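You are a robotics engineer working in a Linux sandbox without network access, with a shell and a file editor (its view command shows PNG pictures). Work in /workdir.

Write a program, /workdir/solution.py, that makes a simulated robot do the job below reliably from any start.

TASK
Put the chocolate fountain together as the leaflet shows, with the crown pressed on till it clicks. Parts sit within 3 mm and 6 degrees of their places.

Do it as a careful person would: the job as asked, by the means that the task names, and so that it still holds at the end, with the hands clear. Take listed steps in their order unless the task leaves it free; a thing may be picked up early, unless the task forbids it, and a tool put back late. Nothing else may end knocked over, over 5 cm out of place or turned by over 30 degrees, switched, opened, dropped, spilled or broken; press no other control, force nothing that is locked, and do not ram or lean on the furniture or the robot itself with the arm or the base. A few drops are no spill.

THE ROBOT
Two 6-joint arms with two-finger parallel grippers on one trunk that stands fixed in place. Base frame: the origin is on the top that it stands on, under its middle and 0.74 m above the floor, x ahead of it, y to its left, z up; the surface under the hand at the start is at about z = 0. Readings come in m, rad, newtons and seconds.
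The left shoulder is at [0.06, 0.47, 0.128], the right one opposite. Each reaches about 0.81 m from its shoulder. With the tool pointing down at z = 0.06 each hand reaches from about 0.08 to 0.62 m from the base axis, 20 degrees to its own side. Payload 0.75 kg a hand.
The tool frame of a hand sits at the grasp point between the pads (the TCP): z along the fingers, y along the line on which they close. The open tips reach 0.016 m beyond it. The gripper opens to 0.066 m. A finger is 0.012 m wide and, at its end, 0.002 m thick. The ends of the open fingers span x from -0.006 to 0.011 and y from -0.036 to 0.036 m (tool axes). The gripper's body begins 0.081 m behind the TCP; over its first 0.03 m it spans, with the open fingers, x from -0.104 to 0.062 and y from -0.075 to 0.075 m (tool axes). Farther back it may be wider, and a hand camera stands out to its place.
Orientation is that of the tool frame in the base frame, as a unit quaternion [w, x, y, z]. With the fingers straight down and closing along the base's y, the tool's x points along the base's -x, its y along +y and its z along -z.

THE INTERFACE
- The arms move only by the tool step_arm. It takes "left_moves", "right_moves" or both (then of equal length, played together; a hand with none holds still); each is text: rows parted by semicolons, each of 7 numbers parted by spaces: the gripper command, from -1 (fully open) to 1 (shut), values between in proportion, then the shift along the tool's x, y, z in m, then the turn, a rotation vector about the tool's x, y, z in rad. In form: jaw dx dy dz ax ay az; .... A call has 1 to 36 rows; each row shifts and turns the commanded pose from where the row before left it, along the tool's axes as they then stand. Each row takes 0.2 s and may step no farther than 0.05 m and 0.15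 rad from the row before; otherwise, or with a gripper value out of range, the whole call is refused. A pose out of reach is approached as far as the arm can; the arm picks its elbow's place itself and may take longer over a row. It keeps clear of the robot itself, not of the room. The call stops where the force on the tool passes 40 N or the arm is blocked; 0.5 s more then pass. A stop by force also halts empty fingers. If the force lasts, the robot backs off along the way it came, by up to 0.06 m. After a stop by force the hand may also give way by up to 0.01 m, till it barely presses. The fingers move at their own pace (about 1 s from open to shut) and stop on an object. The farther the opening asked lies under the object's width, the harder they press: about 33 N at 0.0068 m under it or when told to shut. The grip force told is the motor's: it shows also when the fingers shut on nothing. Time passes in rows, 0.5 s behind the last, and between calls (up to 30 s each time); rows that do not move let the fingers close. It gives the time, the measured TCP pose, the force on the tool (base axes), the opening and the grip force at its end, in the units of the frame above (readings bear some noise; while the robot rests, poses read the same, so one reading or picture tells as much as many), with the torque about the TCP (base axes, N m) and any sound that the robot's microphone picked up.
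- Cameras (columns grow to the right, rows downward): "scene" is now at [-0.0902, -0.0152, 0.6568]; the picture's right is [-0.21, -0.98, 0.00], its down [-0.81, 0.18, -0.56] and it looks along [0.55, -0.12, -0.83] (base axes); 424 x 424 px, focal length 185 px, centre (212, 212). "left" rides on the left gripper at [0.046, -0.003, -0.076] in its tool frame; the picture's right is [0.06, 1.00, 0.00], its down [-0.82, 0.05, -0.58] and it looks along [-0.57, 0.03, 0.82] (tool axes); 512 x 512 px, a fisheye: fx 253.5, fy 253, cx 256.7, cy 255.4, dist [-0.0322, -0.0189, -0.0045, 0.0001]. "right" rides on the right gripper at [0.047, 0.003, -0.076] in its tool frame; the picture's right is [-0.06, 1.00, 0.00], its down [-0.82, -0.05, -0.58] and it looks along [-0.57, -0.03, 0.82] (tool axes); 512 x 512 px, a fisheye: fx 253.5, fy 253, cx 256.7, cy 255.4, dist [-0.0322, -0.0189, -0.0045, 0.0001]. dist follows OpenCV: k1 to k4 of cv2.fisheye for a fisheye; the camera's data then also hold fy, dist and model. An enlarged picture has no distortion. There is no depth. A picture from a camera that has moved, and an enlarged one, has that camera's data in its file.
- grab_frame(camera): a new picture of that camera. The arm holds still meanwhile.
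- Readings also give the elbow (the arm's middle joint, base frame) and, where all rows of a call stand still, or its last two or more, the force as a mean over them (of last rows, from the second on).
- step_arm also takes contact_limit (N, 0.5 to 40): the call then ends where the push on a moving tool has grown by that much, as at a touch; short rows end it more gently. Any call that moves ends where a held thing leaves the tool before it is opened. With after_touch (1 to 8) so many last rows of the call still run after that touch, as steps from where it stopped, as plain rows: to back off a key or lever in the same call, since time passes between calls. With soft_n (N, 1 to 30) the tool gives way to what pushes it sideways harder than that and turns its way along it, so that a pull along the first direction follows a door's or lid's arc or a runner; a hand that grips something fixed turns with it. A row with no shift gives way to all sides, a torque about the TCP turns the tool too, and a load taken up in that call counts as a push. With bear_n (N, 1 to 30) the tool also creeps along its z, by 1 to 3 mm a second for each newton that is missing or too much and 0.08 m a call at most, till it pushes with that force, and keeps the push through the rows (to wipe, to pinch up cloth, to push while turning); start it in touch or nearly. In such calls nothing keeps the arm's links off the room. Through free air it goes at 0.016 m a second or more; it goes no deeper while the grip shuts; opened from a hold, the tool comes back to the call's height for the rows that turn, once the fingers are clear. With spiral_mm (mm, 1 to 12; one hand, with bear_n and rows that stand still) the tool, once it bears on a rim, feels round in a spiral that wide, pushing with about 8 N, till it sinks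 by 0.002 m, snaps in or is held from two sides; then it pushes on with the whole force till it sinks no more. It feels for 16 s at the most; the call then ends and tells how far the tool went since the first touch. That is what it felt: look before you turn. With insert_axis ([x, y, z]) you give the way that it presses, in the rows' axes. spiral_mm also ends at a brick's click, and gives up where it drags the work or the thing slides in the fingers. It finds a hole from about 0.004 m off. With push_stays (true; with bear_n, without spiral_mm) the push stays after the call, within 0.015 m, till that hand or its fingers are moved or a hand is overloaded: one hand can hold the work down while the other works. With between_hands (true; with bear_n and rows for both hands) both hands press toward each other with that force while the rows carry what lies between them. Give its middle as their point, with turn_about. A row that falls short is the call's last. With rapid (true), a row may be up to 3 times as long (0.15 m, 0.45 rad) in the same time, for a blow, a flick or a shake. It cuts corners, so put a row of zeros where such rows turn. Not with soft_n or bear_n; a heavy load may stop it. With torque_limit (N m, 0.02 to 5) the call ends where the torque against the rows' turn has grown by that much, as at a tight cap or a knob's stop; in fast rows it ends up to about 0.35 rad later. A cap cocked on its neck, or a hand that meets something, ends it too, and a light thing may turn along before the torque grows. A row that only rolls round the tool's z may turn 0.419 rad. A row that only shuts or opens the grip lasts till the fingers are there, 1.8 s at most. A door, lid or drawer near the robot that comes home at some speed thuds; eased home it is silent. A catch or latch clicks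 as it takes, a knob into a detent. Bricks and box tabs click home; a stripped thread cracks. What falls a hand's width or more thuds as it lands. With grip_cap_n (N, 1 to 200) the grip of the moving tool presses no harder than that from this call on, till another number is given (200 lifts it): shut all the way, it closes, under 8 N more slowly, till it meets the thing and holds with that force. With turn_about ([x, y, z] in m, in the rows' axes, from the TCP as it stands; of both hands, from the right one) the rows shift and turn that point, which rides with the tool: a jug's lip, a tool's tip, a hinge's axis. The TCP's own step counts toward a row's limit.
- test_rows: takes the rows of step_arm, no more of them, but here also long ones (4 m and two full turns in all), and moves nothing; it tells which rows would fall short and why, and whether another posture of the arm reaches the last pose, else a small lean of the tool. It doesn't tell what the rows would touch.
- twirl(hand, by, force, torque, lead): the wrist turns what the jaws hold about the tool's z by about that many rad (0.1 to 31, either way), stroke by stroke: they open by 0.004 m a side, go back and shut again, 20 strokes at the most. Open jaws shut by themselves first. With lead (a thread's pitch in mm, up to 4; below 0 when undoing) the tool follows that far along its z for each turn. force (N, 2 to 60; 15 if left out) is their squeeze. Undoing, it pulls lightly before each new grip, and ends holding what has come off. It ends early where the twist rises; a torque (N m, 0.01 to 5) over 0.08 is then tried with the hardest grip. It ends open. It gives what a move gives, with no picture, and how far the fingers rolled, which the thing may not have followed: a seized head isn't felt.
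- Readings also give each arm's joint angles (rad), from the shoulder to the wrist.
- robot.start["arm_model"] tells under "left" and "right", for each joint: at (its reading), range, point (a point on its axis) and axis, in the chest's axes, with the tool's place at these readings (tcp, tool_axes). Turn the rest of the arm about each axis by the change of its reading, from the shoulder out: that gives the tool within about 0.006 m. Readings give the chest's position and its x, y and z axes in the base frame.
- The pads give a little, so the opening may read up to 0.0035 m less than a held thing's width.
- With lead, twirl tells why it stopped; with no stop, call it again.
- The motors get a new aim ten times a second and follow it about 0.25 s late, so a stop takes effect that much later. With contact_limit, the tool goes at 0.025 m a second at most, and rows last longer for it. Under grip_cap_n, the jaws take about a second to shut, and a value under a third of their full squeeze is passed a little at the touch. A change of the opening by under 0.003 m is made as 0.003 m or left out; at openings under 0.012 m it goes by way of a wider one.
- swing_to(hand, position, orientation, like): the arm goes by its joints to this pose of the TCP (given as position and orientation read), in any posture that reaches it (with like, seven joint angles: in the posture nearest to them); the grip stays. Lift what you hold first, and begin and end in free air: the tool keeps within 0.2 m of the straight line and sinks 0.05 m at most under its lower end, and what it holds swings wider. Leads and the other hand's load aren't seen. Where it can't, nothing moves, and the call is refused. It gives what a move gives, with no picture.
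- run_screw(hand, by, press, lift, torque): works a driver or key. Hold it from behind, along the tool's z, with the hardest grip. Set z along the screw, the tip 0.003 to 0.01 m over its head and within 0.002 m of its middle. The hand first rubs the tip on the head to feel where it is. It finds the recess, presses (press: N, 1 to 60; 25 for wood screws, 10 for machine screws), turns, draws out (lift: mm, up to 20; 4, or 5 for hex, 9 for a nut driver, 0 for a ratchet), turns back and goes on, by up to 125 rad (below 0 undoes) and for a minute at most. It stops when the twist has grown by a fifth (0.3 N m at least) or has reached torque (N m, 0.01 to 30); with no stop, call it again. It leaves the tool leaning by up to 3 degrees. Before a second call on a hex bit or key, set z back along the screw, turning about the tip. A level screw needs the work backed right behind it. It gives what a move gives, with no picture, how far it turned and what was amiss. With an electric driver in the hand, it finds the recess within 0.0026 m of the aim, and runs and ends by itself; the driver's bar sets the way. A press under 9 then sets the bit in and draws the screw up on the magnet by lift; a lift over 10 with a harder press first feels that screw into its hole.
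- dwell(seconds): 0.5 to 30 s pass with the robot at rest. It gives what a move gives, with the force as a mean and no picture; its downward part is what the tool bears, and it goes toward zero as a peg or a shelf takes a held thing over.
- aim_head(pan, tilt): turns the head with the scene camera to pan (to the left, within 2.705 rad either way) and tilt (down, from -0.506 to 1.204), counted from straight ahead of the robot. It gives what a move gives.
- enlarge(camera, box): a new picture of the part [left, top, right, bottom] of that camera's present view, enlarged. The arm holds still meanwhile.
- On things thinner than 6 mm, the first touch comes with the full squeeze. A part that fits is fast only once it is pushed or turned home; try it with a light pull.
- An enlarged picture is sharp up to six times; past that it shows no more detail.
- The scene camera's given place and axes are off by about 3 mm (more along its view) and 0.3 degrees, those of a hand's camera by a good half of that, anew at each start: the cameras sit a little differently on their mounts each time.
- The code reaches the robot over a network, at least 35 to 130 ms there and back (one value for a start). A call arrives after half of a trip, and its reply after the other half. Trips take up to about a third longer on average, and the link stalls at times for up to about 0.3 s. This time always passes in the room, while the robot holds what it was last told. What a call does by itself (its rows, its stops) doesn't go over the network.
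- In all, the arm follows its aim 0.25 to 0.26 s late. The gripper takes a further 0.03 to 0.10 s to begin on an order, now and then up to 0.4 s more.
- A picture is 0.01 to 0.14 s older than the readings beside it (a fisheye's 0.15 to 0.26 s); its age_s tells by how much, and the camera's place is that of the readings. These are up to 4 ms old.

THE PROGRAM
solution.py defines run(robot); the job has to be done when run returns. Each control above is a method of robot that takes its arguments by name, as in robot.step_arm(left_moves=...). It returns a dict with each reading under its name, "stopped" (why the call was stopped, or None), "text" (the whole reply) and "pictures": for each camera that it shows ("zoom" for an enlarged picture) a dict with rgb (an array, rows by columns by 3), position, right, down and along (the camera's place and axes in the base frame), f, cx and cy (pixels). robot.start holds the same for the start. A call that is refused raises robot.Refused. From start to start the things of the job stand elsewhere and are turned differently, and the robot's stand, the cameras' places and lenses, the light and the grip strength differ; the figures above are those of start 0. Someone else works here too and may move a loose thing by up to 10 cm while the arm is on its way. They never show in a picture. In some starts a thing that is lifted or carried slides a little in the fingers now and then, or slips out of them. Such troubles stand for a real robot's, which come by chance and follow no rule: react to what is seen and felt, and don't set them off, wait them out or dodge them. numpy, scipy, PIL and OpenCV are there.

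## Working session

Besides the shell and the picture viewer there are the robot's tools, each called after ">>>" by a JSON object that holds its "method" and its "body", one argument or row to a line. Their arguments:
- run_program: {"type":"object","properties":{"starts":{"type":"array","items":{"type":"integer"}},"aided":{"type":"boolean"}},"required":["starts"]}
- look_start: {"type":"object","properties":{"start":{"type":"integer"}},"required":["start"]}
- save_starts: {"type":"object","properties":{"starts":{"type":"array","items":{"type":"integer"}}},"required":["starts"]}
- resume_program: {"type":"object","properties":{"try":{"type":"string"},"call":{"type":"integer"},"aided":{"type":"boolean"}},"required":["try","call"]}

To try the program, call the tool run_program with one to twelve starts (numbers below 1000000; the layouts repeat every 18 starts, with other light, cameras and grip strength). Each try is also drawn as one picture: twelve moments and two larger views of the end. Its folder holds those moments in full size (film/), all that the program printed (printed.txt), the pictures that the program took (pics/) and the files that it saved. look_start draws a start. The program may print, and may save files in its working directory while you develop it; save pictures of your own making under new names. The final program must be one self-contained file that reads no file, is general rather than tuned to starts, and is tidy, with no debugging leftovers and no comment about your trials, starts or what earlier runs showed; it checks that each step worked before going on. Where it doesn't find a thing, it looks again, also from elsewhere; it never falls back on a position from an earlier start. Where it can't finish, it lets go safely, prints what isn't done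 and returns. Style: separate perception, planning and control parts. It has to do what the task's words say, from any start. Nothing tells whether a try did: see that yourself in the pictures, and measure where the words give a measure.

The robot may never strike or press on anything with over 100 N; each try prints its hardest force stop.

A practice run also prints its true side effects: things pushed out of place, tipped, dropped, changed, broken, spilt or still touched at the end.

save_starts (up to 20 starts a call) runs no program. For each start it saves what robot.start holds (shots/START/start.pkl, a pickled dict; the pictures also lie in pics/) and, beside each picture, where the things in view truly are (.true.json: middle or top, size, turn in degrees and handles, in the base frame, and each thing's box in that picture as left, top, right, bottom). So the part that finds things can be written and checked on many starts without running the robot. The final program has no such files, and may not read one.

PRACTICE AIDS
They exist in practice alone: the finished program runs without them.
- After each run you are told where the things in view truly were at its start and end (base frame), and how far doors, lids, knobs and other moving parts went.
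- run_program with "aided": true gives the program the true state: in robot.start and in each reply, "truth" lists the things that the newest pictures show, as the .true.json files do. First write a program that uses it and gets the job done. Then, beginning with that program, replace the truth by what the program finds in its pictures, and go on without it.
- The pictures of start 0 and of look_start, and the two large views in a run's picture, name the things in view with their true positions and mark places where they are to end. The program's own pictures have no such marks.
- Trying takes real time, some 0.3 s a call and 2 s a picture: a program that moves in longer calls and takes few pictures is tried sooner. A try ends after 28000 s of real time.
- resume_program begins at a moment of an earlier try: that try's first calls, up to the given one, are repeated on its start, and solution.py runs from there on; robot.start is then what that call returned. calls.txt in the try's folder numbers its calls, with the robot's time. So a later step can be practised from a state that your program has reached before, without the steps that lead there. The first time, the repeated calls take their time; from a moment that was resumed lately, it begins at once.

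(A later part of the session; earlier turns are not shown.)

```bash
cd /workdir; cat src/h_eyes.py src/i_servo.py
```

```text
# ======================================================================================
# Perception: taking pictures, measuring things in them, and finding things
# ======================================================================================

def cylinder(T, radius, low, high):
    """Points round the z axis of T that frame a view; sizes in mm."""
    return apply(T, MM * np.array([(radius * np.cos(a), radius * np.sin(a), z)
                                   for a in np.arange(8) * np.pi / 4 for z in (low, high)]))


class Eyes:
    """Takes enlarged pictures and tells the belief what they show."""

    LEAST_SUPPORT, FAIR_SUPPORT, GOOD_SUPPORT = 0.3, 0.45, 0.55

    def __init__(self, link):
        self.link, self.world, self.belief = link, link.world, link.world.belief

    def aim_head(self, pan, tilt):
        self.link.call("aim_head", pan=pan, tilt=tilt)
        self.world.lenses["scene"] = self.grab("scene")
        self.belief.frames["head"].T = self.world.lenses["scene"].stated

    def grab(self, camera):
        return Picture(self.link.call("grab_frame", camera=camera)["pictures"][camera])

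    def enlarge(self, camera, box):
        reply = self.link.call("enlarge", camera=camera, box=[int(v) for v in box])
        data = reply["pictures"]["zoom"]
        if camera in HANDS:
            self.world.read_tool(camera, Picture(data).stated @ inv(self.world.mounts[camera]))
        return data

    def shake(self, camera, size):
        self.belief.loosen(camera + " tool" if camera in HANDS else camera, size ** 2 * scatter(0.2, 0.02))

    def view(self, camera, points, doubt=0.0):
        """An enlarged picture that frames these points, or None if they are out of view."""
        lens = self.world.lenses[camera]
        seen = apply(inv(self.world.pose(camera)), points)
        pixels = lens.project(seen)
        pixels = pixels[lens.inside(pixels, 0) & (seen[:, 2] > 0.02)]
        if len(pixels) < 0.3 * len(points):
            return None
        border = 3 + 2.5 * doubt * lens.focal[0] / np.linalg.norm(seen.mean(0))
        side = np.clip(np.ptp(pixels, axis=0).max() + 2 * border, lens.size[0] / 7, 0.62 * lens.size[0])
        corner = np.clip((pixels.min(0) + pixels.max(0) - side) / 2, 0, lens.size - side)
        if lens.dist is not None:
            off = corner + side / 2 - lens.centre
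            room = max(1.15 * lens.focal[0] - 0.707 * side, 0)
            corner -= off * max(1 - room / (np.linalg.norm(off) + 1e-9), 0)
        corner, side = np.rint(corner), np.floor(side)
        self.shake(camera, 1)
        return Picture(self.enlarge(camera, np.r_[corner, corner + side]))

    def panorama(self, points, tile=106):
        """The scene camera's view of these points, pieced together from enlarged pictures."""
        lens = self.world.lenses["scene"]
        pixels = np.clip(lens.project(apply(inv(self.world.pose("scene")), points)), 0, lens.size)
        counts = np.clip(np.ceil(np.ptp(pixels, axis=0) / tile), 1, lens.size // tile).astype(int)
        corner = (pixels.min(0) + pixels.max(0) - counts * tile) / 2
        corner = np.rint(np.clip(corner, 0, lens.size - counts * tile))
        tiles = [[self.enlarge("scene", np.tile(corner + tile * np.array([i, k]), 2) + (0, 0, tile, tile))
                  for i in range(counts[0])] for k in range(counts[1])]
        return Picture({**tiles[0][0], "rgb": np.vstack([np.hstack([t["rgb"] for t in row]) for row in tiles])})

    def points(self, name):
        return apply(self.world.pose(name), CLOUDS[name][::7])

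    def outline(self, picture, camera, name, gap=5.0):
        """The edges that a thing is expected to show."""
        return Outline(picture, SHAPES[name], self.world.pose(name, camera), self.world.hidden(camera, name), gap)

    def in_view(self, camera, name):
        return self.outline(self.world.lenses[camera], camera, name, gap=1.5).share > 0.4

    def doubt(self, name, camera):
        """The standard deviation of a thing's place across the camera's line of sight."""
        at = adjoint(pose(-SHAPES[name].middle))[:3]
        eye = unit(self.world.pose(camera, name)[:3, 3] - SHAPES[name].middle)
        at = (np.eye(3) - np.outer(eye, eye)) @ at
        return np.sqrt(np.linalg.eigvalsh(at @ self.belief.spread(name, camera) @ at.T)[-1])

    def fit(self, picture, camera, name):
        """The thing's outline in the picture, near where it is expected."""
        found = match(picture, SHAPES[name], self.world.pose(name, camera),
                      self.belief.spread(name, camera), self.world.hidden(camera, name))
        return found if found and found.length > 50 and found.surprise < 5 else None

    def believe(self, camera, name, found):
        """Takes in a fit, allowing for the errors of the shape that do not average out."""
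        middle = found.outline.points.mean(0)
        sight = middle - inv(found.M)[:3, 3]
        noise = scatter(0.05 + 0.25 / found.outline.scale / MM, 0.12)
        noise[:3, :3] += 0.004 ** 2 * np.outer(sight, sight)
        noise = adjoint(pose(middle)) @ noise @ adjoint(pose(middle)).T
        soften = np.linalg.inv(np.eye(6) + found.information @ noise)
        self.belief.absorb(name, camera, found.M, soften @ found.information, soften @ found.pull)

    def measure(self, picture, camera, name, loose=()):
        """Fits one thing and returns the share of its outline that is borne out. If that is poor, it
        tries whether a sudden shift of the `loose` things explains the picture better."""
        found = self.fit(picture, camera, name)
        support = found.support if found else 0
        if loose and support < self.GOOD_SUPPORT:
            calm = self.belief.P.copy()
            for other in loose:
                self.world.loosen(other, 5)
                if other != name:
                    self.shake(camera, 8)
            wider = self.fit(picture, camera, name)
            if (wider and wider.length > max(250, 0.7 * found.length if found else 0)
                    and wider.support > max(support + 0.1, self.FAIR_SUPPORT)):
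                found, support = wider, wider.support
            else:
                self.belief.P = calm
        if support < self.LEAST_SUPPORT:
            return 0
        self.believe(camera, name, found)
        return support

    def look(self, camera, subjects, others=(), frame=None):
        """Measures things in one picture, which frames the first subject unless other points are given.
        The subjects may have shifted, and so may their piles, as the best seen thing of each tells.
        Returns how well the picture bears out each thing that it shows."""
        names, supports = list(dict.fromkeys([*subjects, *others])), {}
        frame = self.points(names[0]) if frame is None else frame
        picture = self.view(camera, frame, max(self.doubt(name, camera) for name in names))
        if picture is None:
            return supports
        sizes = {name: len(self.outline(picture, camera, name)) for name in names}
        piles = {self.world.root(name) for name in subjects}
        for name in sorted((name for name in names if sizes[name] >= 12), key=lambda name: -sizes[name]):
            root = self.world.root(name)
            loose = piles & {root} | {name} & set(subjects) - {root}
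            piles.discard(root)
            support = self.measure(picture, camera, name, loose if sizes[name] > 50 else ())
            if support:
                supports[name] = support
        return supports

    def find_turn(self, camera, name, feature, period):
        """Finds how a thing that is round but for one feature is turned about its axis."""
        picture = self.view(camera, apply(self.world.pose(name), feature.surface(10 * MM)))
        if picture is None:
            return
        for other in self.world.pile(name):
            self.measure(picture, camera, other)
        M, hidden = self.world.pose(name, camera), self.world.hidden(camera, name)
        turns = [pose(R=about_z(a)) for a in np.arange(-period / 2, period / 2, 3 * DEG)]
        outlines = [Outline(picture, feature, M @ turn, hidden, gap=2) for turn in turns]
        scores = [outline.snap(outline.grain)[1].mean() if len(outline) else 0 for outline in outlines]
        if max(scores) > self.LEAST_SUPPORT:
            self.belief.turn(name, turns[np.argmax(scores)])
            self.belief.loosen(name, scatter(0, [0, 0, 4]))


def standing(name, height=0.0):
    """The poses in which a thing may stand upright at the origin."""
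    turns = {"leaflet": range(-24, 25, 3), "block": range(0, 90, 9), "auger": range(0, 360, 90)}
    return [pose((0, 0, height), about_z(a * DEG)) for a in turns.get(name, [0])]


def fallen(name):
    """The poses in which a turned part may lie on the table, its middle over the origin."""
    profile, middle, rests = convex_profile(CLOUDS[name]), SHAPES[name].middle, []
    for a, b in zip(profile, np.roll(profile, -1, 0)):
        down = unit(np.array([b[1] - a[1], 0, a[0] - b[0]]))
        under = (middle[[0, 2]] - a) @ (b - a) / ((b - a) @ (b - a))
        if down[2] > 0.999:
            rests.append(pose(UP * a[1], about_y(np.pi)))
        elif down[0] > 0.05 and -0.25 < under < 1.25:
            R = rot(swing(down, -UP))
            T = pose(UP * (a @ down[[0, 2]]) - (R @ middle) * (1, 1, 0), R)
            count = int(np.clip(ENVELOPES[name].reach * down[0] / MM, 12, 72))
            rests += [pose(R=about_z(turn)) @ T @ spin for spin in standing(name)
                      for turn in np.arange(count) * 2 * np.pi / count]
    return rests


class Finder:
    """Searches for things, by sweeping their outlines over a wide picture."""

    TABLE = np.array([[-0.12, -0.7], [0.74, 0.7]])
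    CELL = 0.1
    LEAST_SCORE = 0.42

    def __init__(self, eyes):
        self.eyes, self.world = eyes, eyes.world

    def region(self, point, reach):
        return np.clip(point[:2] + reach * np.array([[-1], [1]]), *self.TABLE)

    def overview(self, camera, region):
        if camera in HANDS:
            return self.eyes.grab(camera)
        (x0, y0), (x1, y1) = region
        return self.eyes.panorama(np.array([(x, y, z) for x, z in ((max(x0, -0.02), 0), (x1, 0), (x1, 0.25))
                                            for y in (y0, y1)]))

    def vacant(self, name, T, but):
        """Whether a thing could rest at T without passing through another."""
        points = apply(T, CLOUDS[name][::5])
        others = [(ENVELOPES[other], self.world.pose(other)) for other in self.world.things if other not in but]
        return all(np.mean(hull.distance(apply(inv(B), points)) < -3 * MM) < 0.05
                   for hull, B in others + self.world.fixtures())

    def sweep(self, picture, camera, name, rests, region, but, keep=6):
        """The poses on the table at which the thing's outline meets most edges."""
        C, hidden, found = inv(self.world.pose(camera)), self.world.hidden(camera, *but), []
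        cells = itertools.product(*(np.arange(a + self.CELL / 2, b + self.CELL / 2, self.CELL)
                                    for a, b in region.T))
        for (x, y), rest in itertools.product(cells, rests):
            T = shifted(rest, (x, y, 0))
            outline = Outline(picture, SHAPES[name], C @ T, gap=4, most=90, border=-60)
            if len(outline) < 12:
                continue
            reach = 2.0 if name != "leaflet" else 4.0
            steps = np.linspace(-0.5, 0.5, int(self.CELL * outline.scale / (1.3 * reach)) + 2) * self.CELL
            shifts = np.array(list(itertools.product(steps, steps, [0])))
            seen = apply(C @ T, outline.points) + (shifts @ C[:3, :3].T)[:, None]
            scores = picture.score(picture.project(seen), outline.normals, reach).mean(1)
            found.append((scores.max(), shifted(T, shifts[scores.argmax()])))
        chosen = []
        for _, T in sorted(found, key=lambda item: -item[0]):
            fresh = all(np.abs(twist_between(B, T) / margins(15, 15, 12, 12)).max() > 1 for B in chosen)
            if fresh and self.vacant(name, T, but) and hidden(apply(C @ T, CLOUDS[name][::11])).mean() < 0.7:
                chosen.append(T)
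                if len(chosen) == keep:
                    break
        return chosen

    def choose(self, picture, camera, name, candidates, parent=None, mover=None, least=LEAST_SCORE):
        """Believes the thing to have the pose, among the candidates in the frame `parent`, that the
        picture and then a closer one bear out, if there is one. `mover` is what carries it there."""
        world, eyes, ranked = self.world, self.eyes, []
        offset = world.pose(mover, name) if mover else pose()
        mover, before = mover or name, world.snapshot()
        for T in candidates:
            world.place(mover, T @ offset, parent)
            found = eyes.fit(picture, camera, name)
            if found and found.weakest > 0.2:
                ranked.append((found.support * found.outline.share ** 0.2, T, found))
        world.restore(before)
        for score, T, found in sorted(ranked, key=lambda item: -item[0])[:2]:
            if score > least:
                before = world.snapshot()
                world.place(mover, T @ offset, parent)
                eyes.believe(camera, name, found)
                if eyes.look(camera, [name]).get(name, 0) > self.LEAST_SCORE:
                    return True
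                world.restore(before)
        return False

    def on_table(self, picture, camera, name, rests, region, mover=None):
        """Finds a thing in one of these ways to rest, within a region of the table."""
        but = {name, *(other for other in self.world.things if self.world.root(other) == (mover or name))}
        return self.choose(picture, camera, name, self.sweep(picture, camera, name, rests, region, but), None, mover)

    def on_thing(self, camera, name, carrier, heights):
        """Finds a part upright on the axis of another thing, at one of these heights (mm)."""
        if carrier not in self.world.things:
            return False
        candidates = [T for height in heights for T in standing(name, height * MM)]
        frame = np.vstack([apply(self.world.pose(carrier) @ T, CLOUDS[name][::7]) for T in candidates])
        picture = self.eyes.view(camera, frame, 3 * MM)
        return picture is not None and self.choose(picture, camera, name, candidates, carrier)

    def unscrew(self, camera):
        """Finds how the auger is turned. Its flight fits as well when it is screwed along its axis,
        so that only its ends tell."""
        frame, screw = self.world.belief.frames["auger"], np.array([0, 0, FLIGHT.rise, 0, 0, 1]) * DEG
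        picture = self.eyes.view(camera, self.eyes.points("auger"), 5 * MM)
        if picture is not None:
            self.choose(picture, camera, "auger", [nudge(frame.T, a * screw) for a in range(-240, 241, 12)],
                        frame.parent)
        self.world.belief.loosen("auger", 15 ** 2 * np.outer(screw, screw))

    def in_hand(self, camera, name, hold, support=0.0):
        """Finds a held part that has slid down between the pads from its pose `hold` in the tool's
        frame, or has swung round. The new pose has to beat the support for the present one."""
        tool = self.world.parent(name)
        T = self.world.pose(tool)
        slides = [shifted(hold, -T[2, :3] * slide * MM) for slide in range(0, 61, 10)]
        swings = [turned(hold, (0, a * DEG, 0), 0.01 * UP) for a in range(-80, 81, 8) if a]
        picture = self.eyes.view(camera, np.vstack([apply(T @ G, CLOUDS[name][::7]) for G in slides]), 3 * MM)
        return picture is not None and self.choose(picture, camera, name, slides + swings, tool,
                                                   least=max(self.LEAST_SCORE, support + 0.08))


# ======================================================================================
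# Control: the link to the robot, and an arm with its soft, sticking joints
# ======================================================================================

class Link:
    """Passes calls to the robot and their readings to the world."""

    def __init__(self, robot, world):
        self.robot, self.world, self.reply = robot, world, robot.start
        self.clicks = 0

    def call(self, control, **arguments):
        try:
            self.reply = getattr(self.robot, control)(**arguments)
        except self.robot.Refused as refusal:
            raise Setback(f"{control} was refused: {refusal}") from refusal
        self.world.read(self.reply)
        self.clicks += any(word in str(self.reply.get("heard")) for word in ("click", "snap"))
        return self.reply


class Arm:
    """Moves one arm. A joint sags under the links' weight and rests anywhere within a dead band
    round that; an offset and the sizes of both are learnt as it moves, and added to the commands."""

    GIVE = np.array([0, -0.8, -1.0, -4.0, -4.0, 0]) * DEG
    BAND = np.array([0.28, 0.24, 0.25, 0.17, 0.17, 0.2]) * DEG
    JITTER = np.array([0.06, 0.1, 0.14, 0.1, 0.12, 0.1]) * DEG
    DRIFT = np.array([0.04, 0.12, 0.12, 0.12, 0.12, 0.08]) * DEG
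    STIFFNESS = np.array([110.0, 200.0, 300.0, 50.0, 70.0, 25.0])
    SUBSETS = [np.array(s) for s in itertools.product((False, True), repeat=6)]

    def __init__(self, link, hand):
        self.link, self.world, self.hand = link, link.world, hand
        self.kinematics = self.world.kinematics[hand]
        self.command, self.adrift = read_pose(link.reply, hand), True
        self.jaw = -1.0
        self.gains = np.tile([0.0, 1.0, 1.0], (6, 1))
        self.doubt = np.array([np.diag([2 * drift, 0.2, 0.25]) ** 2 for drift in self.DRIFT])

    @property
    def q(self):
        return self.world.joints(self.hand)

    def effects(self, q, ways):
        sag = self.GIVE * self.kinematics.weight(q)
        return np.c_[np.ones(6), sag, ways * (self.BAND + 0.4 * np.abs(sag))]

    def aim(self, q, ways=0):
        """The commanded pose that brings the joints to q when they turn these ways."""
        return self.kinematics.tool(q + (self.effects(q, ways) * self.gains).sum(1))

    def play(self, commands):
        """Commands these tool poses, one a row. If the robot cuts them short, it also changes its
        command, which rows only add to: the arm is then adrift."""
        commands = self.within_row_limits(commands)
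        for first in range(0, len(commands), 36):
            rows = []
            for T in commands[first:first + 36]:
                rows.append(" ".join(f"{v:.6f}" for v in (self.jaw, *twist_between(self.command, T))))
                self.command = T
            reply = self.link.call("step_arm", **{self.hand + "_moves": ";".join(rows)})
            if reply["stopped"] or "out of reach" in reply["text"]:
                self.command, self.adrift = read_pose(reply, self.hand), True
                if "left the tool" in (reply["stopped"] or ""):
                    self.world.forget(self.world.load(self.hand))
                raise Setback(f"the {self.hand} arm stopped short: {reply['stopped'] or 'out of reach'}")

    def within_row_limits(self, commands):
        result, before = [], self.command
        for T in commands:
            twist = twist_between(before, T)
            count = int(max(np.linalg.norm(twist[:3]) / 0.049, np.linalg.norm(twist[3:]) / 0.148)) + 1
            result += [nudge(before, twist * k / count) for k in range(1, count)] + [T]
            before = T
        return result

    def anchor(self):
        """Gives an arm that is adrift a command that is known outright, where it stands."""
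        if self.adrift:
            T = self.aim(self.q)
            x, y, z, w = Rotation.from_matrix(T[:3, :3]).as_quat().tolist()
            with contextlib.suppress(Setback):
                self.link.call("swing_to", hand=self.hand, position=T[:3, 3].tolist(), orientation=[w, x, y, z],
                               like=list(self.world.angles[self.hand]))
                self.command, self.adrift = T, False

    def relax(self):
        """Ends any push, leaving the arm where it is."""
        self.play([self.aim(self.q)])

    def push(self, q, force, point):
        """Bears with that force on a point (base frame) that the tool touches at the joint readings q."""
        bent = q + self.kinematics.jacobian(q, point)[:3].T @ force / self.STIFFNESS
        twist = twist_between(self.command, self.aim(bent))
        self.play([nudge(self.command, twist * share) for share in (0.25, 0.5, 0.75, 1, 1, 1)])

    def pace(self, corners, stride):
        """Joint readings for rows along a polyline of them, easing in and out of each piece."""
        rows = []
        for a, b in zip(corners, corners[1:]):
            poses = [self.kinematics.tool(q) for q in np.linspace(a, b, 9)]
            moves = np.array([twist_between(A, B) for A, B in zip(poses, poses[1:])])
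            size = max(8 * np.linalg.norm(moves[:, :3], axis=1).max() / stride,
                       8 * np.linalg.norm(moves[:, 3:], axis=1).max() / 0.11, np.abs(b - a).max() / 0.15)
            count = int(np.ceil(size * 1.25 + 1e-6))
            t = np.arange(1, count + 1) / count
            rows += [a + s * (b - a) for s in t - 0.25 * np.sin(2 * np.pi * t) / (2 * np.pi)]
        return np.array(rows)

    def follow(self, waypoints, stride=0.035, touching=False):
        """Goes through the joint readings. Joints that move are pulled through their dead bands."""
        start, goal = self.q, waypoints[-1]
        rows = self.pace([start] + list(waypoints), stride)
        ways = np.sign(np.diff(np.vstack([start, rows]), axis=0).round(7))
        commands = [self.aim(q, way) for q, way in zip(rows, ways)]
        self.play(commands + [commands[-1]] * 3 + [self.aim(goal)])
        self.doubt[:, 0, 0] += self.DRIFT ** 2 * min(np.linalg.norm(goal - start) / 0.5 + 0.03, 1.5)
        if not touching:
            self.learn(goal, start, ways[-1])

    def learn(self, goal, start, ways):
        effects = self.effects(goal, ways)
        for j in np.flatnonzero(ways):
            miss, h = goal[j] - self.q[j], effects[j]
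            if ways[j] * (self.q[j] - start[j]) < 0.03 * DEG:
                miss += ways[j] * self.JITTER[j]
            gain = self.doubt[j] @ h / (h @ self.doubt[j] @ h + self.JITTER[j] ** 2)
            self.gains[j] += gain * np.clip(miss, -0.6 * DEG, 0.6 * DEG)
            self.doubt[j] -= np.outer(gain, h @ self.doubt[j])
        self.gains = np.clip(self.gains, (-0.9 * DEG, 0.3, 0.4), (0.9 * DEG, 2.0, 2.0))

    def error(self, goal, point, q=None):
        """How far a point of the tool, and the tool's axes, are from where the pose `goal` has them."""
        T = self.world.tool(self.hand, q)
        return np.r_[apply(goal, point) - apply(T, point), rotvec(goal[:3, :3] @ T[:3, :3].T)]

    def thrifty(self, goal, point, tolerance):
        """Joint readings that bring the tool to `goal`. Each joint that moves adds some jitter, so
        those that are not needed stay put."""
        def jacobian(q):
            T, bare = self.world.tool(self.hand, q), self.kinematics.tool(q)
            return self.kinematics.jacobian(q, bare[:3, 3] + T[:3, :3] @ point) / tolerance[:, None]

        A, miss = jacobian(self.q), self.error(goal, point) / tolerance

        def cost(used):
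            rest = miss - A[:, used] @ np.linalg.lstsq(A[:, used], miss, rcond=None)[0]
            return rest @ rest + 0.5 * ((A[:, used] * self.JITTER[used]) ** 2).sum()

        used, q = min(self.SUBSETS[1:], key=cost), self.q.copy()
        for _ in range(3):
            q[used] += np.linalg.lstsq(jacobian(q)[:, used], self.error(goal, point, q) / tolerance,
                                       rcond=None)[0]
        return q

    def step(self, goal, tolerance=margins(1, 1.5, 1, 3), point=np.zeros(3), stride=0.01, touching=False):
        """One straight move of the tool to the pose `goal`, aimed with that point of the tool."""
        T = self.world.tool(self.hand)
        twist = twist_between(T, goal)
        count = int(np.linalg.norm(twist[:3]) / 0.03) + 1
        waypoints = [self.world.solve(self.hand, nudge(T, twist * k / count)) for k in range(1, count + 1)]
        if any(self.kinematics.slack(q) < 0 or np.abs(q - self.q).max() > 1 for q in waypoints):
            raise Setback(f"a pose is beyond the {self.hand} arm")
        self.follow(waypoints if count > 1 else [self.thrifty(goal, point, tolerance)], stride, touching)

    def settle(self, goal, tolerance, point=np.zeros(3), tries=4):
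        """Steps towards `goal` until the readings agree with it."""
        for _ in range(tries):
            if within(self.error(goal, point), tolerance):
                break
            self.step(goal, tolerance, point)

    def set_jaw(self, gap):
        """Opens or shuts the fingers to a gap; at zero they squeeze with all their force."""
        jaw = float(np.clip(1 - 2 * gap / WIDE_OPEN, -1, 1))
        if jaw != self.jaw:
            self.jaw = jaw
            self.play([self.command])
            self.doubt[:, 0, 0] += self.DRIFT ** 2
```

```bash
cd /workdir; cat src/j_plan.py
```

```text
# ======================================================================================
# Planning: the leaflet's steps, grasps, viewpoints and routes
# ======================================================================================

@dataclasses.dataclass
class Seat:
    """A place for a part, `rise` above the foot of the thing `on`, or on the table; lengths in mm.

    The part is lowered from `clear` above it through the `gates`: the heights at which it could
    catch, each with the room that it has there. Its bore begins `mouth` above its foot. Seated, it
    can shift by about `play`, and lean by `rock` degrees."""
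    on: str
    rise: float
    clear: float
    gates: tuple = ()
    mouth: float = 0.0
    play: float = 0.35
    rock: float = 0.4
    spot: tuple = (0, 0)


@dataclasses.dataclass
class Step:
    """One step of the leaflet. `holds` gives, for each way to hold the part, the height of the
    fingertips on it and its width there (mm); `tilts` the tool's tilts (degrees), best first."""
    part: str
    holds: tuple
    tilts: tuple
    seat: Seat
    clicks: bool = False


STEPS = (
    Step("basin", ((5, 37.3),), (25, 15, 32), Seat("base", 74, 50, ((13, 1.3),), play=0.2, rock=0.1)),
    Step("auger", ((132, 12),), (40, 30, 50, 20, 60, 75, 88), Seat("base", 87, 42, ((16, 0.5),), rock=0.6)),
    Step("tower", ((94, 40.8), (58, 46.8)), (50, 57, 63, 43, 75),
         Seat("basin", 2.7, 205, ((178, 3), (113, 1.2), (12, 1)), play=1, rock=0.25)),
    Step("large tier", ((25, 53),), (45, 52, 38, 58), Seat("tower", 30, 172, ((72, 1.5), (36, 0.6)), 20)),
    Step("middle tier", ((25, 47),), (45, 38, 52, 58), Seat("tower", 66, 136, ((80, 1.5), (36, 0.6)), 20)),
    Step("small tier", ((25, 41),), (45, 38, 52, 58), Seat("tower", 102, 100, ((44, 0.6),), 20)),
    Step("crown", ((8, 54),), (35, 45, 25, 55), Seat("tower", 158.4, 45, ((7.6, 0.5),), play=0.15), clicks=True),
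    Step("guide", ((19, 17.8), (26, 17.8)), (35, 45, 25, 55, 68, 73),
         Seat("crown", 3, 45, ((17, 1), (8, 0.6)), play=0.2)),
)
SEATS = {step.part: step.seat for step in STEPS}
PEG = Seat("block", 14, 35, ((15, 0.5),))


@dataclasses.dataclass
class Grasp:
    """How a hand holds a part: raised by `tilt` from its axis, towards `bearing` in its frame."""
    hand: str
    tips: float
    width: float
    tilt: float
    bearing: float = 0.0

    @property
    def tool(self):
        """The tool's pose in the part's frame."""
        c, s = np.cos(self.tilt), np.sin(self.tilt)
        at = np.array([-max(16 * s - 5.5 * c - 3, 0), 0, self.tips + 16 * c + 5.5 * s]) * MM
        return pose(about_z(self.bearing) @ at, tool_axes(self.bearing, self.tilt))

    @property
    def opening(self):
        return min((self.width + 22) * MM, WIDE_OPEN)


class Stance(Grasp):
    """Fingertips that stand on a part, `width` apart."""

    @property
    def opening(self):
        return self.width * MM


def backed(T, distance):
    """A tool pose drawn back along the fingers."""
    return T @ pose((0, 0, -distance))


class Planner:
    """Chooses poses and routes that keep the arms clear of everything known."""

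    WALL = 0.76
    ROOM, ROOM_TO_SELF = 0.025, 0.027
    APPROACH, LIFT = 0.08, 0.04
    BEARINGS = np.arange(36) * 10 * DEG

    def __init__(self, world):
        self.world = world

    def obstacles(self, hand, but=(), other_arm=True):
        world, other = self.world, other_hand(hand)
        things = [apply(world.pose(name), CLOUDS[name]) for name in world.things
                  if name not in but and name != world.load(hand)]
        hulls = world.fixtures([other]) + (world.arm(other) if other_arm else [])
        return np.vstack(things + [apply(T, hull.cloud) for hull, T in hulls])

    def clearance(self, hand, q, points, gap=None, load=None, delicate=False):
        """The least distance of an arm, and of a load (name, pose in the tool), from the points, the
        wall, the table and its own stand; larger distances than 0.06 m are not told apart. In a
        delicate move the fingertips may come close to the table."""
        *pieces, upper_arm, forearm = self.world.arm(hand, q, gap)
        if load:
            pieces.append((ENVELOPES[load[0]], self.world.tool(hand, q) @ load[1]))
        least = 0.06
        for hull, T in pieces:
            x, _, z = apply(T, hull.corners).T
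            least = min(least, self.WALL - x.max(), z.min() * (4 if delicate and hull in FINGERS.values() else 1))
        own = np.vstack([apply(T, hull.cloud) for hull, T in self.world.fixtures([hand])[1:] + [upper_arm]])
        for group, cloud, extra in ((pieces + [upper_arm, forearm], points, 0), (pieces, own, self.ROOM_TO_SELF)):
            for hull, T in group:
                off = cloud - apply(T, hull.middle)
                near = np.einsum("ij,ij->i", off, off) < (hull.reach + least + extra) ** 2
                if near.any():
                    least = min(least, hull.distance(apply(inv(T), cloud[near])).min() - extra)
        return least

    def strain(self, hand, q):
        """How awkward a posture is; infinite near the limits of the joints and of the reach."""
        if self.world.kinematics[hand].slack(q) < 5 * DEG or q[4] < 13 * DEG or q[2] < 30 * DEG:
            return np.inf
        elbow, roll, pitch, spin = q[2:] / DEG
        return ((roll / 90) ** 2 + (spin / 150) ** 2 + (max(32 - pitch, 0) / 16) ** 2
                + (max(55 - elbow, 0) / 25) ** 2)

    def cost(self, hand, poses, points, gap, least):
        """The cost of taking the hand through these poses."""
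        postures = [self.world.solve(hand, T) for T in poses]
        strain = max(self.strain(hand, q) for q in postures)
        if strain == np.inf:
            return strain
        room = min(self.clearance(hand, q, points, gap, delicate=True) for q in postures)
        return np.inf if room < least else strain + (max(0.02 - room, 0) / 0.01) ** 2

    @staticmethod
    def blocks(pieces, eye, target):
        """Whether any of the pieces, fingers aside, is in the way of a view."""
        around = target + 0.02 * np.vstack([np.eye(3), -np.eye(3)])
        return any(hull.hides(apply(inv(T), eye), apply(inv(T), around)).any()
                   for hull, T in pieces if hull not in FINGERS.values())

    def seated(self, seat, height=0.0, yaw=0.0):
        """The pose of an upright part so far (m) above a seat. The lean of the thing under it is
        followed only a little way, so as not to push that over."""
        T = self.world.pose(seat.on)
        tilt = swing(UP, T[:3, 2])
        axis = rot(unit(tilt) * min(np.linalg.norm(tilt), 0.7 * DEG))[:, 2]
        mouth = T[:3, 3] + np.r_[seat.spot, 0] + axis * ((seat.rise + seat.mouth) * MM + height)
        return pose(mouth - UP * seat.mouth * MM, about_z(heading(T) + yaw))

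    def lookout(self, part, grasp):
        """The tool's pose from which a grasp begins: back from the part, and above its top."""
        T = backed(self.world.pose(part) @ grasp.tool, self.APPROACH)
        top = apply(self.world.pose(part), ENVELOPES[part].corners)[:, 2].max()
        return shifted(T, UP * max(top + 0.03 - T[2, 3], 0))

    def fetch_cost(self, part, grasp, points):
        T = self.world.pose(part) @ grasp.tool
        poses = [T, backed(T, 0.035), backed(T, self.APPROACH), shifted(T, self.LIFT * UP), self.lookout(part, grasp)]
        return self.cost(grasp.hand, poses, points, grasp.opening, 0.004)

    def fit_cost(self, hand, seat, tool, width, yaw, points):
        """The cost of seating a part at that yaw, the tool having the pose `tool` in its frame."""
        poses = [self.seated(seat, share * seat.clear * MM, yaw) @ tool for share in (0, 0.3, 1)]
        poses += [backed(poses[0], back) for back in (0.03, self.APPROACH)]
        cost = self.cost(hand, poses, points, width + 0.008, 0.002)
        if cost < np.inf:
            pieces = self.world.arm(hand, self.world.solve(hand, poses[1]))
            cost += 0.7 * self.blocks(pieces, self.world.pose("scene")[:3, 3], self.seated(seat, 0.03)[:3, 3])
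        return cost

    def likeness(self, part, grasp, failed):
        """The cost of trying a hand and a tool pose that are like some that have failed."""
        T = self.world.pose(part) @ grasp.tool
        return sum(0.5 + 3 * (np.linalg.norm(twist_between(T, B)[3:]) < 25 * DEG)
                   for hand, B in failed if hand == grasp.hand)

    def grasp(self, step, failed, threaded):
        """The best way to take the step's part, unlike the hands and tool poses that have `failed`.
        If no hand can both fetch and fit it, one that can fetch it will do, to bring it nearer."""
        world, best, count = self.world, (np.inf, None), len(self.BEARINGS)
        turns = np.arange(0, count, count // 4 if step.part == "auger" else 1)
        for hand, (k, hold), (n, tilt) in itertools.product(HANDS, enumerate(step.holds), enumerate(step.tilts)):
            points = self.obstacles(hand, [step.part], other_arm=False)
            grasps = [Grasp(hand, *hold, tilt * DEG, bearing) for bearing in self.BEARINGS]
            fetches = [0.6 * self.fetch_cost(step.part, grasp, points) + 0.3 * n + k for grasp in grasps]
            if min(fetches) >= best[0]:
                continue
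            fits = np.array([self.fit_cost(hand, step.seat, grasps[0].tool, hold[1] * MM, yaw, points)
                             for yaw in self.BEARINGS])
            for i, (grasp, cost) in enumerate(zip(grasps, fetches)):
                if threaded:
                    cost += self.fit_cost(hand, step.seat, grasp.tool, hold[1] * MM,
                                          heading(world.pose(step.part, step.seat.on)), points)
                else:
                    cost += min(fits[(i + turns) % count].min(), 30)
                best = min(best, (cost + self.likeness(step.part, grasp, failed), grasp), key=lambda item: item[0])
        return best[1]

    def stance(self, part, failed):
        """The best way to stand the fingertips on the floor of the crown's cup, either side of its hole."""
        best = (np.inf, None)
        for hand, (n, tilt) in itertools.product(HANDS, enumerate((15, 10, 20, 25, 32))):
            points = self.obstacles(hand, self.world.pile(part), other_arm=False)
            for stance in (Stance(hand, 11, 29, tilt * DEG, bearing) for bearing in self.BEARINGS):
                cost = self.fetch_cost(part, stance, points) + 0.3 * n ** 2 + self.likeness(part, stance, failed)
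                best = min(best, (cost, stance), key=lambda item: item[0])
        return best[1]

    def yaw(self, hand, seat):
        """The best yaw at which the hand can seat what it holds, or None."""
        part, points = self.world.load(hand), self.obstacles(hand, other_arm=False)
        tool, yaws = self.world.pose(hand + " tool", part), self.BEARINGS[::9 if part == "auger" else 1]
        costs = [self.fit_cost(hand, seat, tool, self.world.gaps[hand], yaw, points) for yaw in yaws]
        return yaws[np.argmin(costs)] if min(costs) < np.inf else None

    def spare_seat(self, hand):
        """A free place for what the hand holds, near the middle where both arms reach, or None."""
        part, points = self.world.load(hand), self.obstacles(hand, other_arm=False)
        if part == "auger" and "block" in self.world.things and self.yaw(hand, PEG) is not None:
            return PEG
        spots = itertools.product(np.arange(0.12, 0.56, 0.04), np.arange(-0.6, 0.61, 0.04))
        for spot in sorted(spots, key=lambda spot: np.hypot(spot[0] - 0.32, spot[1])):
            seat = Seat(None, 0, 45, spot=spot)
            if ENVELOPES[part].distance(points - (*spot, 0)).min() > 0.05 and self.yaw(hand, seat) is not None:
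                return seat
        return None

    def viewpoint(self, hand, target, avoid=(), across=None):
        """A posture in which the hand's camera sees a point, clear of the pieces `avoid`: from close
        by and across the bearing `across` if that is given, else from high above."""
        world, points = self.world, self.obstacles(hand)
        points = np.vstack([points] + [apply(T, hull.cloud) for hull, T in avoid])
        straight, scene, options = world.kinematics[hand].bearing(target), world.pose("scene")[:3, 3], []
        for turn, rise, far in itertools.product(range(-75, 76, 15), (18, 28, 40, 55), (0.19, 0.23, 0.28, 0.35)):
            bearing = straight + turn * DEG
            eye = target - far * about_z(bearing) @ about_y(rise * DEG)[:, 0]
            T = pose(eye, tool_axes(bearing, (62 - rise) * DEG)) @ pose(-world.mounts[hand][:3, 3])
            q, width = world.solve(hand, T), far / 0.15 + rise / 30
            cost = -width if across is None else width + 1.5 * np.cos(bearing - across) ** 2
            options.append((cost + 0.3 * self.strain(hand, q), q, eye))
        for cost, q, eye in sorted(options, key=lambda item: item[0]):
            if (cost < np.inf and self.clearance(hand, q, points, WIDE_OPEN) > 0.035
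                    and not self.blocks(avoid, eye, target) and not self.blocks(world.arm(hand, q), scene, target)):
                return q
        return None

    def rest(self, hand, waist=None, tilt=25 * DEG, height=0.32):
        """The folded posture of an arm, turned outwards unless `waist` is given."""
        kinematics = self.world.kinematics[hand]
        waist = 0.35 * np.sign(kinematics.shoulder[1]) if waist is None else waist
        at = kinematics.shoulder * (1, 1, 0) + about_z(waist) @ (0.14 + 0.2 * np.sin(tilt), 0, height)
        return kinematics.solve(pose(at, tool_axes(waist, tilt)))

    def detours(self, hand, q):
        """Raised, drawn-in and folded postures near a posture."""
        world, T, inwards = self.world, self.world.tool(hand, q), about_z(q[0]) @ (-1, 0, 0)
        poses = [shifted(T, up * UP + back * inwards)
                 for up, back in ((0.05, 0), (0.12, 0), (0.2, 0), (0.05, 0.1), (0.12, 0.1), (0.22, 0.1))]
        poses += [backed(T, 0.06), shifted(T, 0.1 * UP - 0.06 * inwards)]
        aside = wrap(np.arctan2(-T[0, 1], T[1, 1]) - world.kinematics[hand].bearing(T[:3, 3]))
        if abs(aside) > 45 * DEG:
            poses += [shifted(turned(T, -share * aside * UP, T[:3, 3]), up * UP)
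                      for share, up in ((0.3, 0.12), (0.3, 0.2), (0.6, 0.2), (0.6, 0.28))]
        tilt = min(np.arccos(-T[2, 2]), 60 * DEG)
        postures = [world.solve(hand, B) for B in poses] + [self.rest(hand, q[0], tilt, h) for h in (0.32, 0.44)]
        return [posture for posture in postures if self.strain(hand, posture) < np.inf]

    def route(self, hand, goal):
        """Postures that lead from the present one to `goal` on the shortest clear way, or None."""
        world, start = self.world, self.world.joints(hand)
        name, points = world.load(hand), self.obstacles(hand)
        load = name and (name, world.pose(name, hand + " tool"))
        nodes = [start, goal] + self.detours(hand, start) + self.detours(hand, goal)
        ends = [(q, self.clearance(hand, q, points, load=load)) for q in (start, goal)]
        weights = np.array([2, 2, 1.5, 0.4, 0.6, 0.3])

        def clear(a, b, room):
            for q in np.linspace(a, b, int(np.linalg.norm((a - b) * weights) / 0.09) + 3)[1:-1]:
                needed = min([room] + [have - 0.003 + 0.04 * np.linalg.norm((q - end) * weights)
                                       for end, have in ends])
                if self.clearance(hand, q, points, load=load) < needed:
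                    return False
                if load and lean(world.tool(hand, q) @ load[1]) > lean(world.pose(name)) + 35 * DEG:
                    return False
            return True

        for room in (self.ROOM, 0.4 * self.ROOM):
            queue, reached = [(0.0, [0])], set()
            while queue:
                length, path = heapq.heappop(queue)
                if path[-1] in reached or (len(path) > 1 and not clear(nodes[path[-2]], nodes[path[-1]], room)):
                    continue
                if path[-1] == 1:
                    return [nodes[k] for k in path[1:]]
                reached.add(path[-1])
                for k in set(range(len(nodes))) - reached:
                    stretch = np.linalg.norm((nodes[k] - nodes[path[-1]]) * weights) + 0.1
                    heapq.heappush(queue, (length + stretch, path + [k]))
        return None
```

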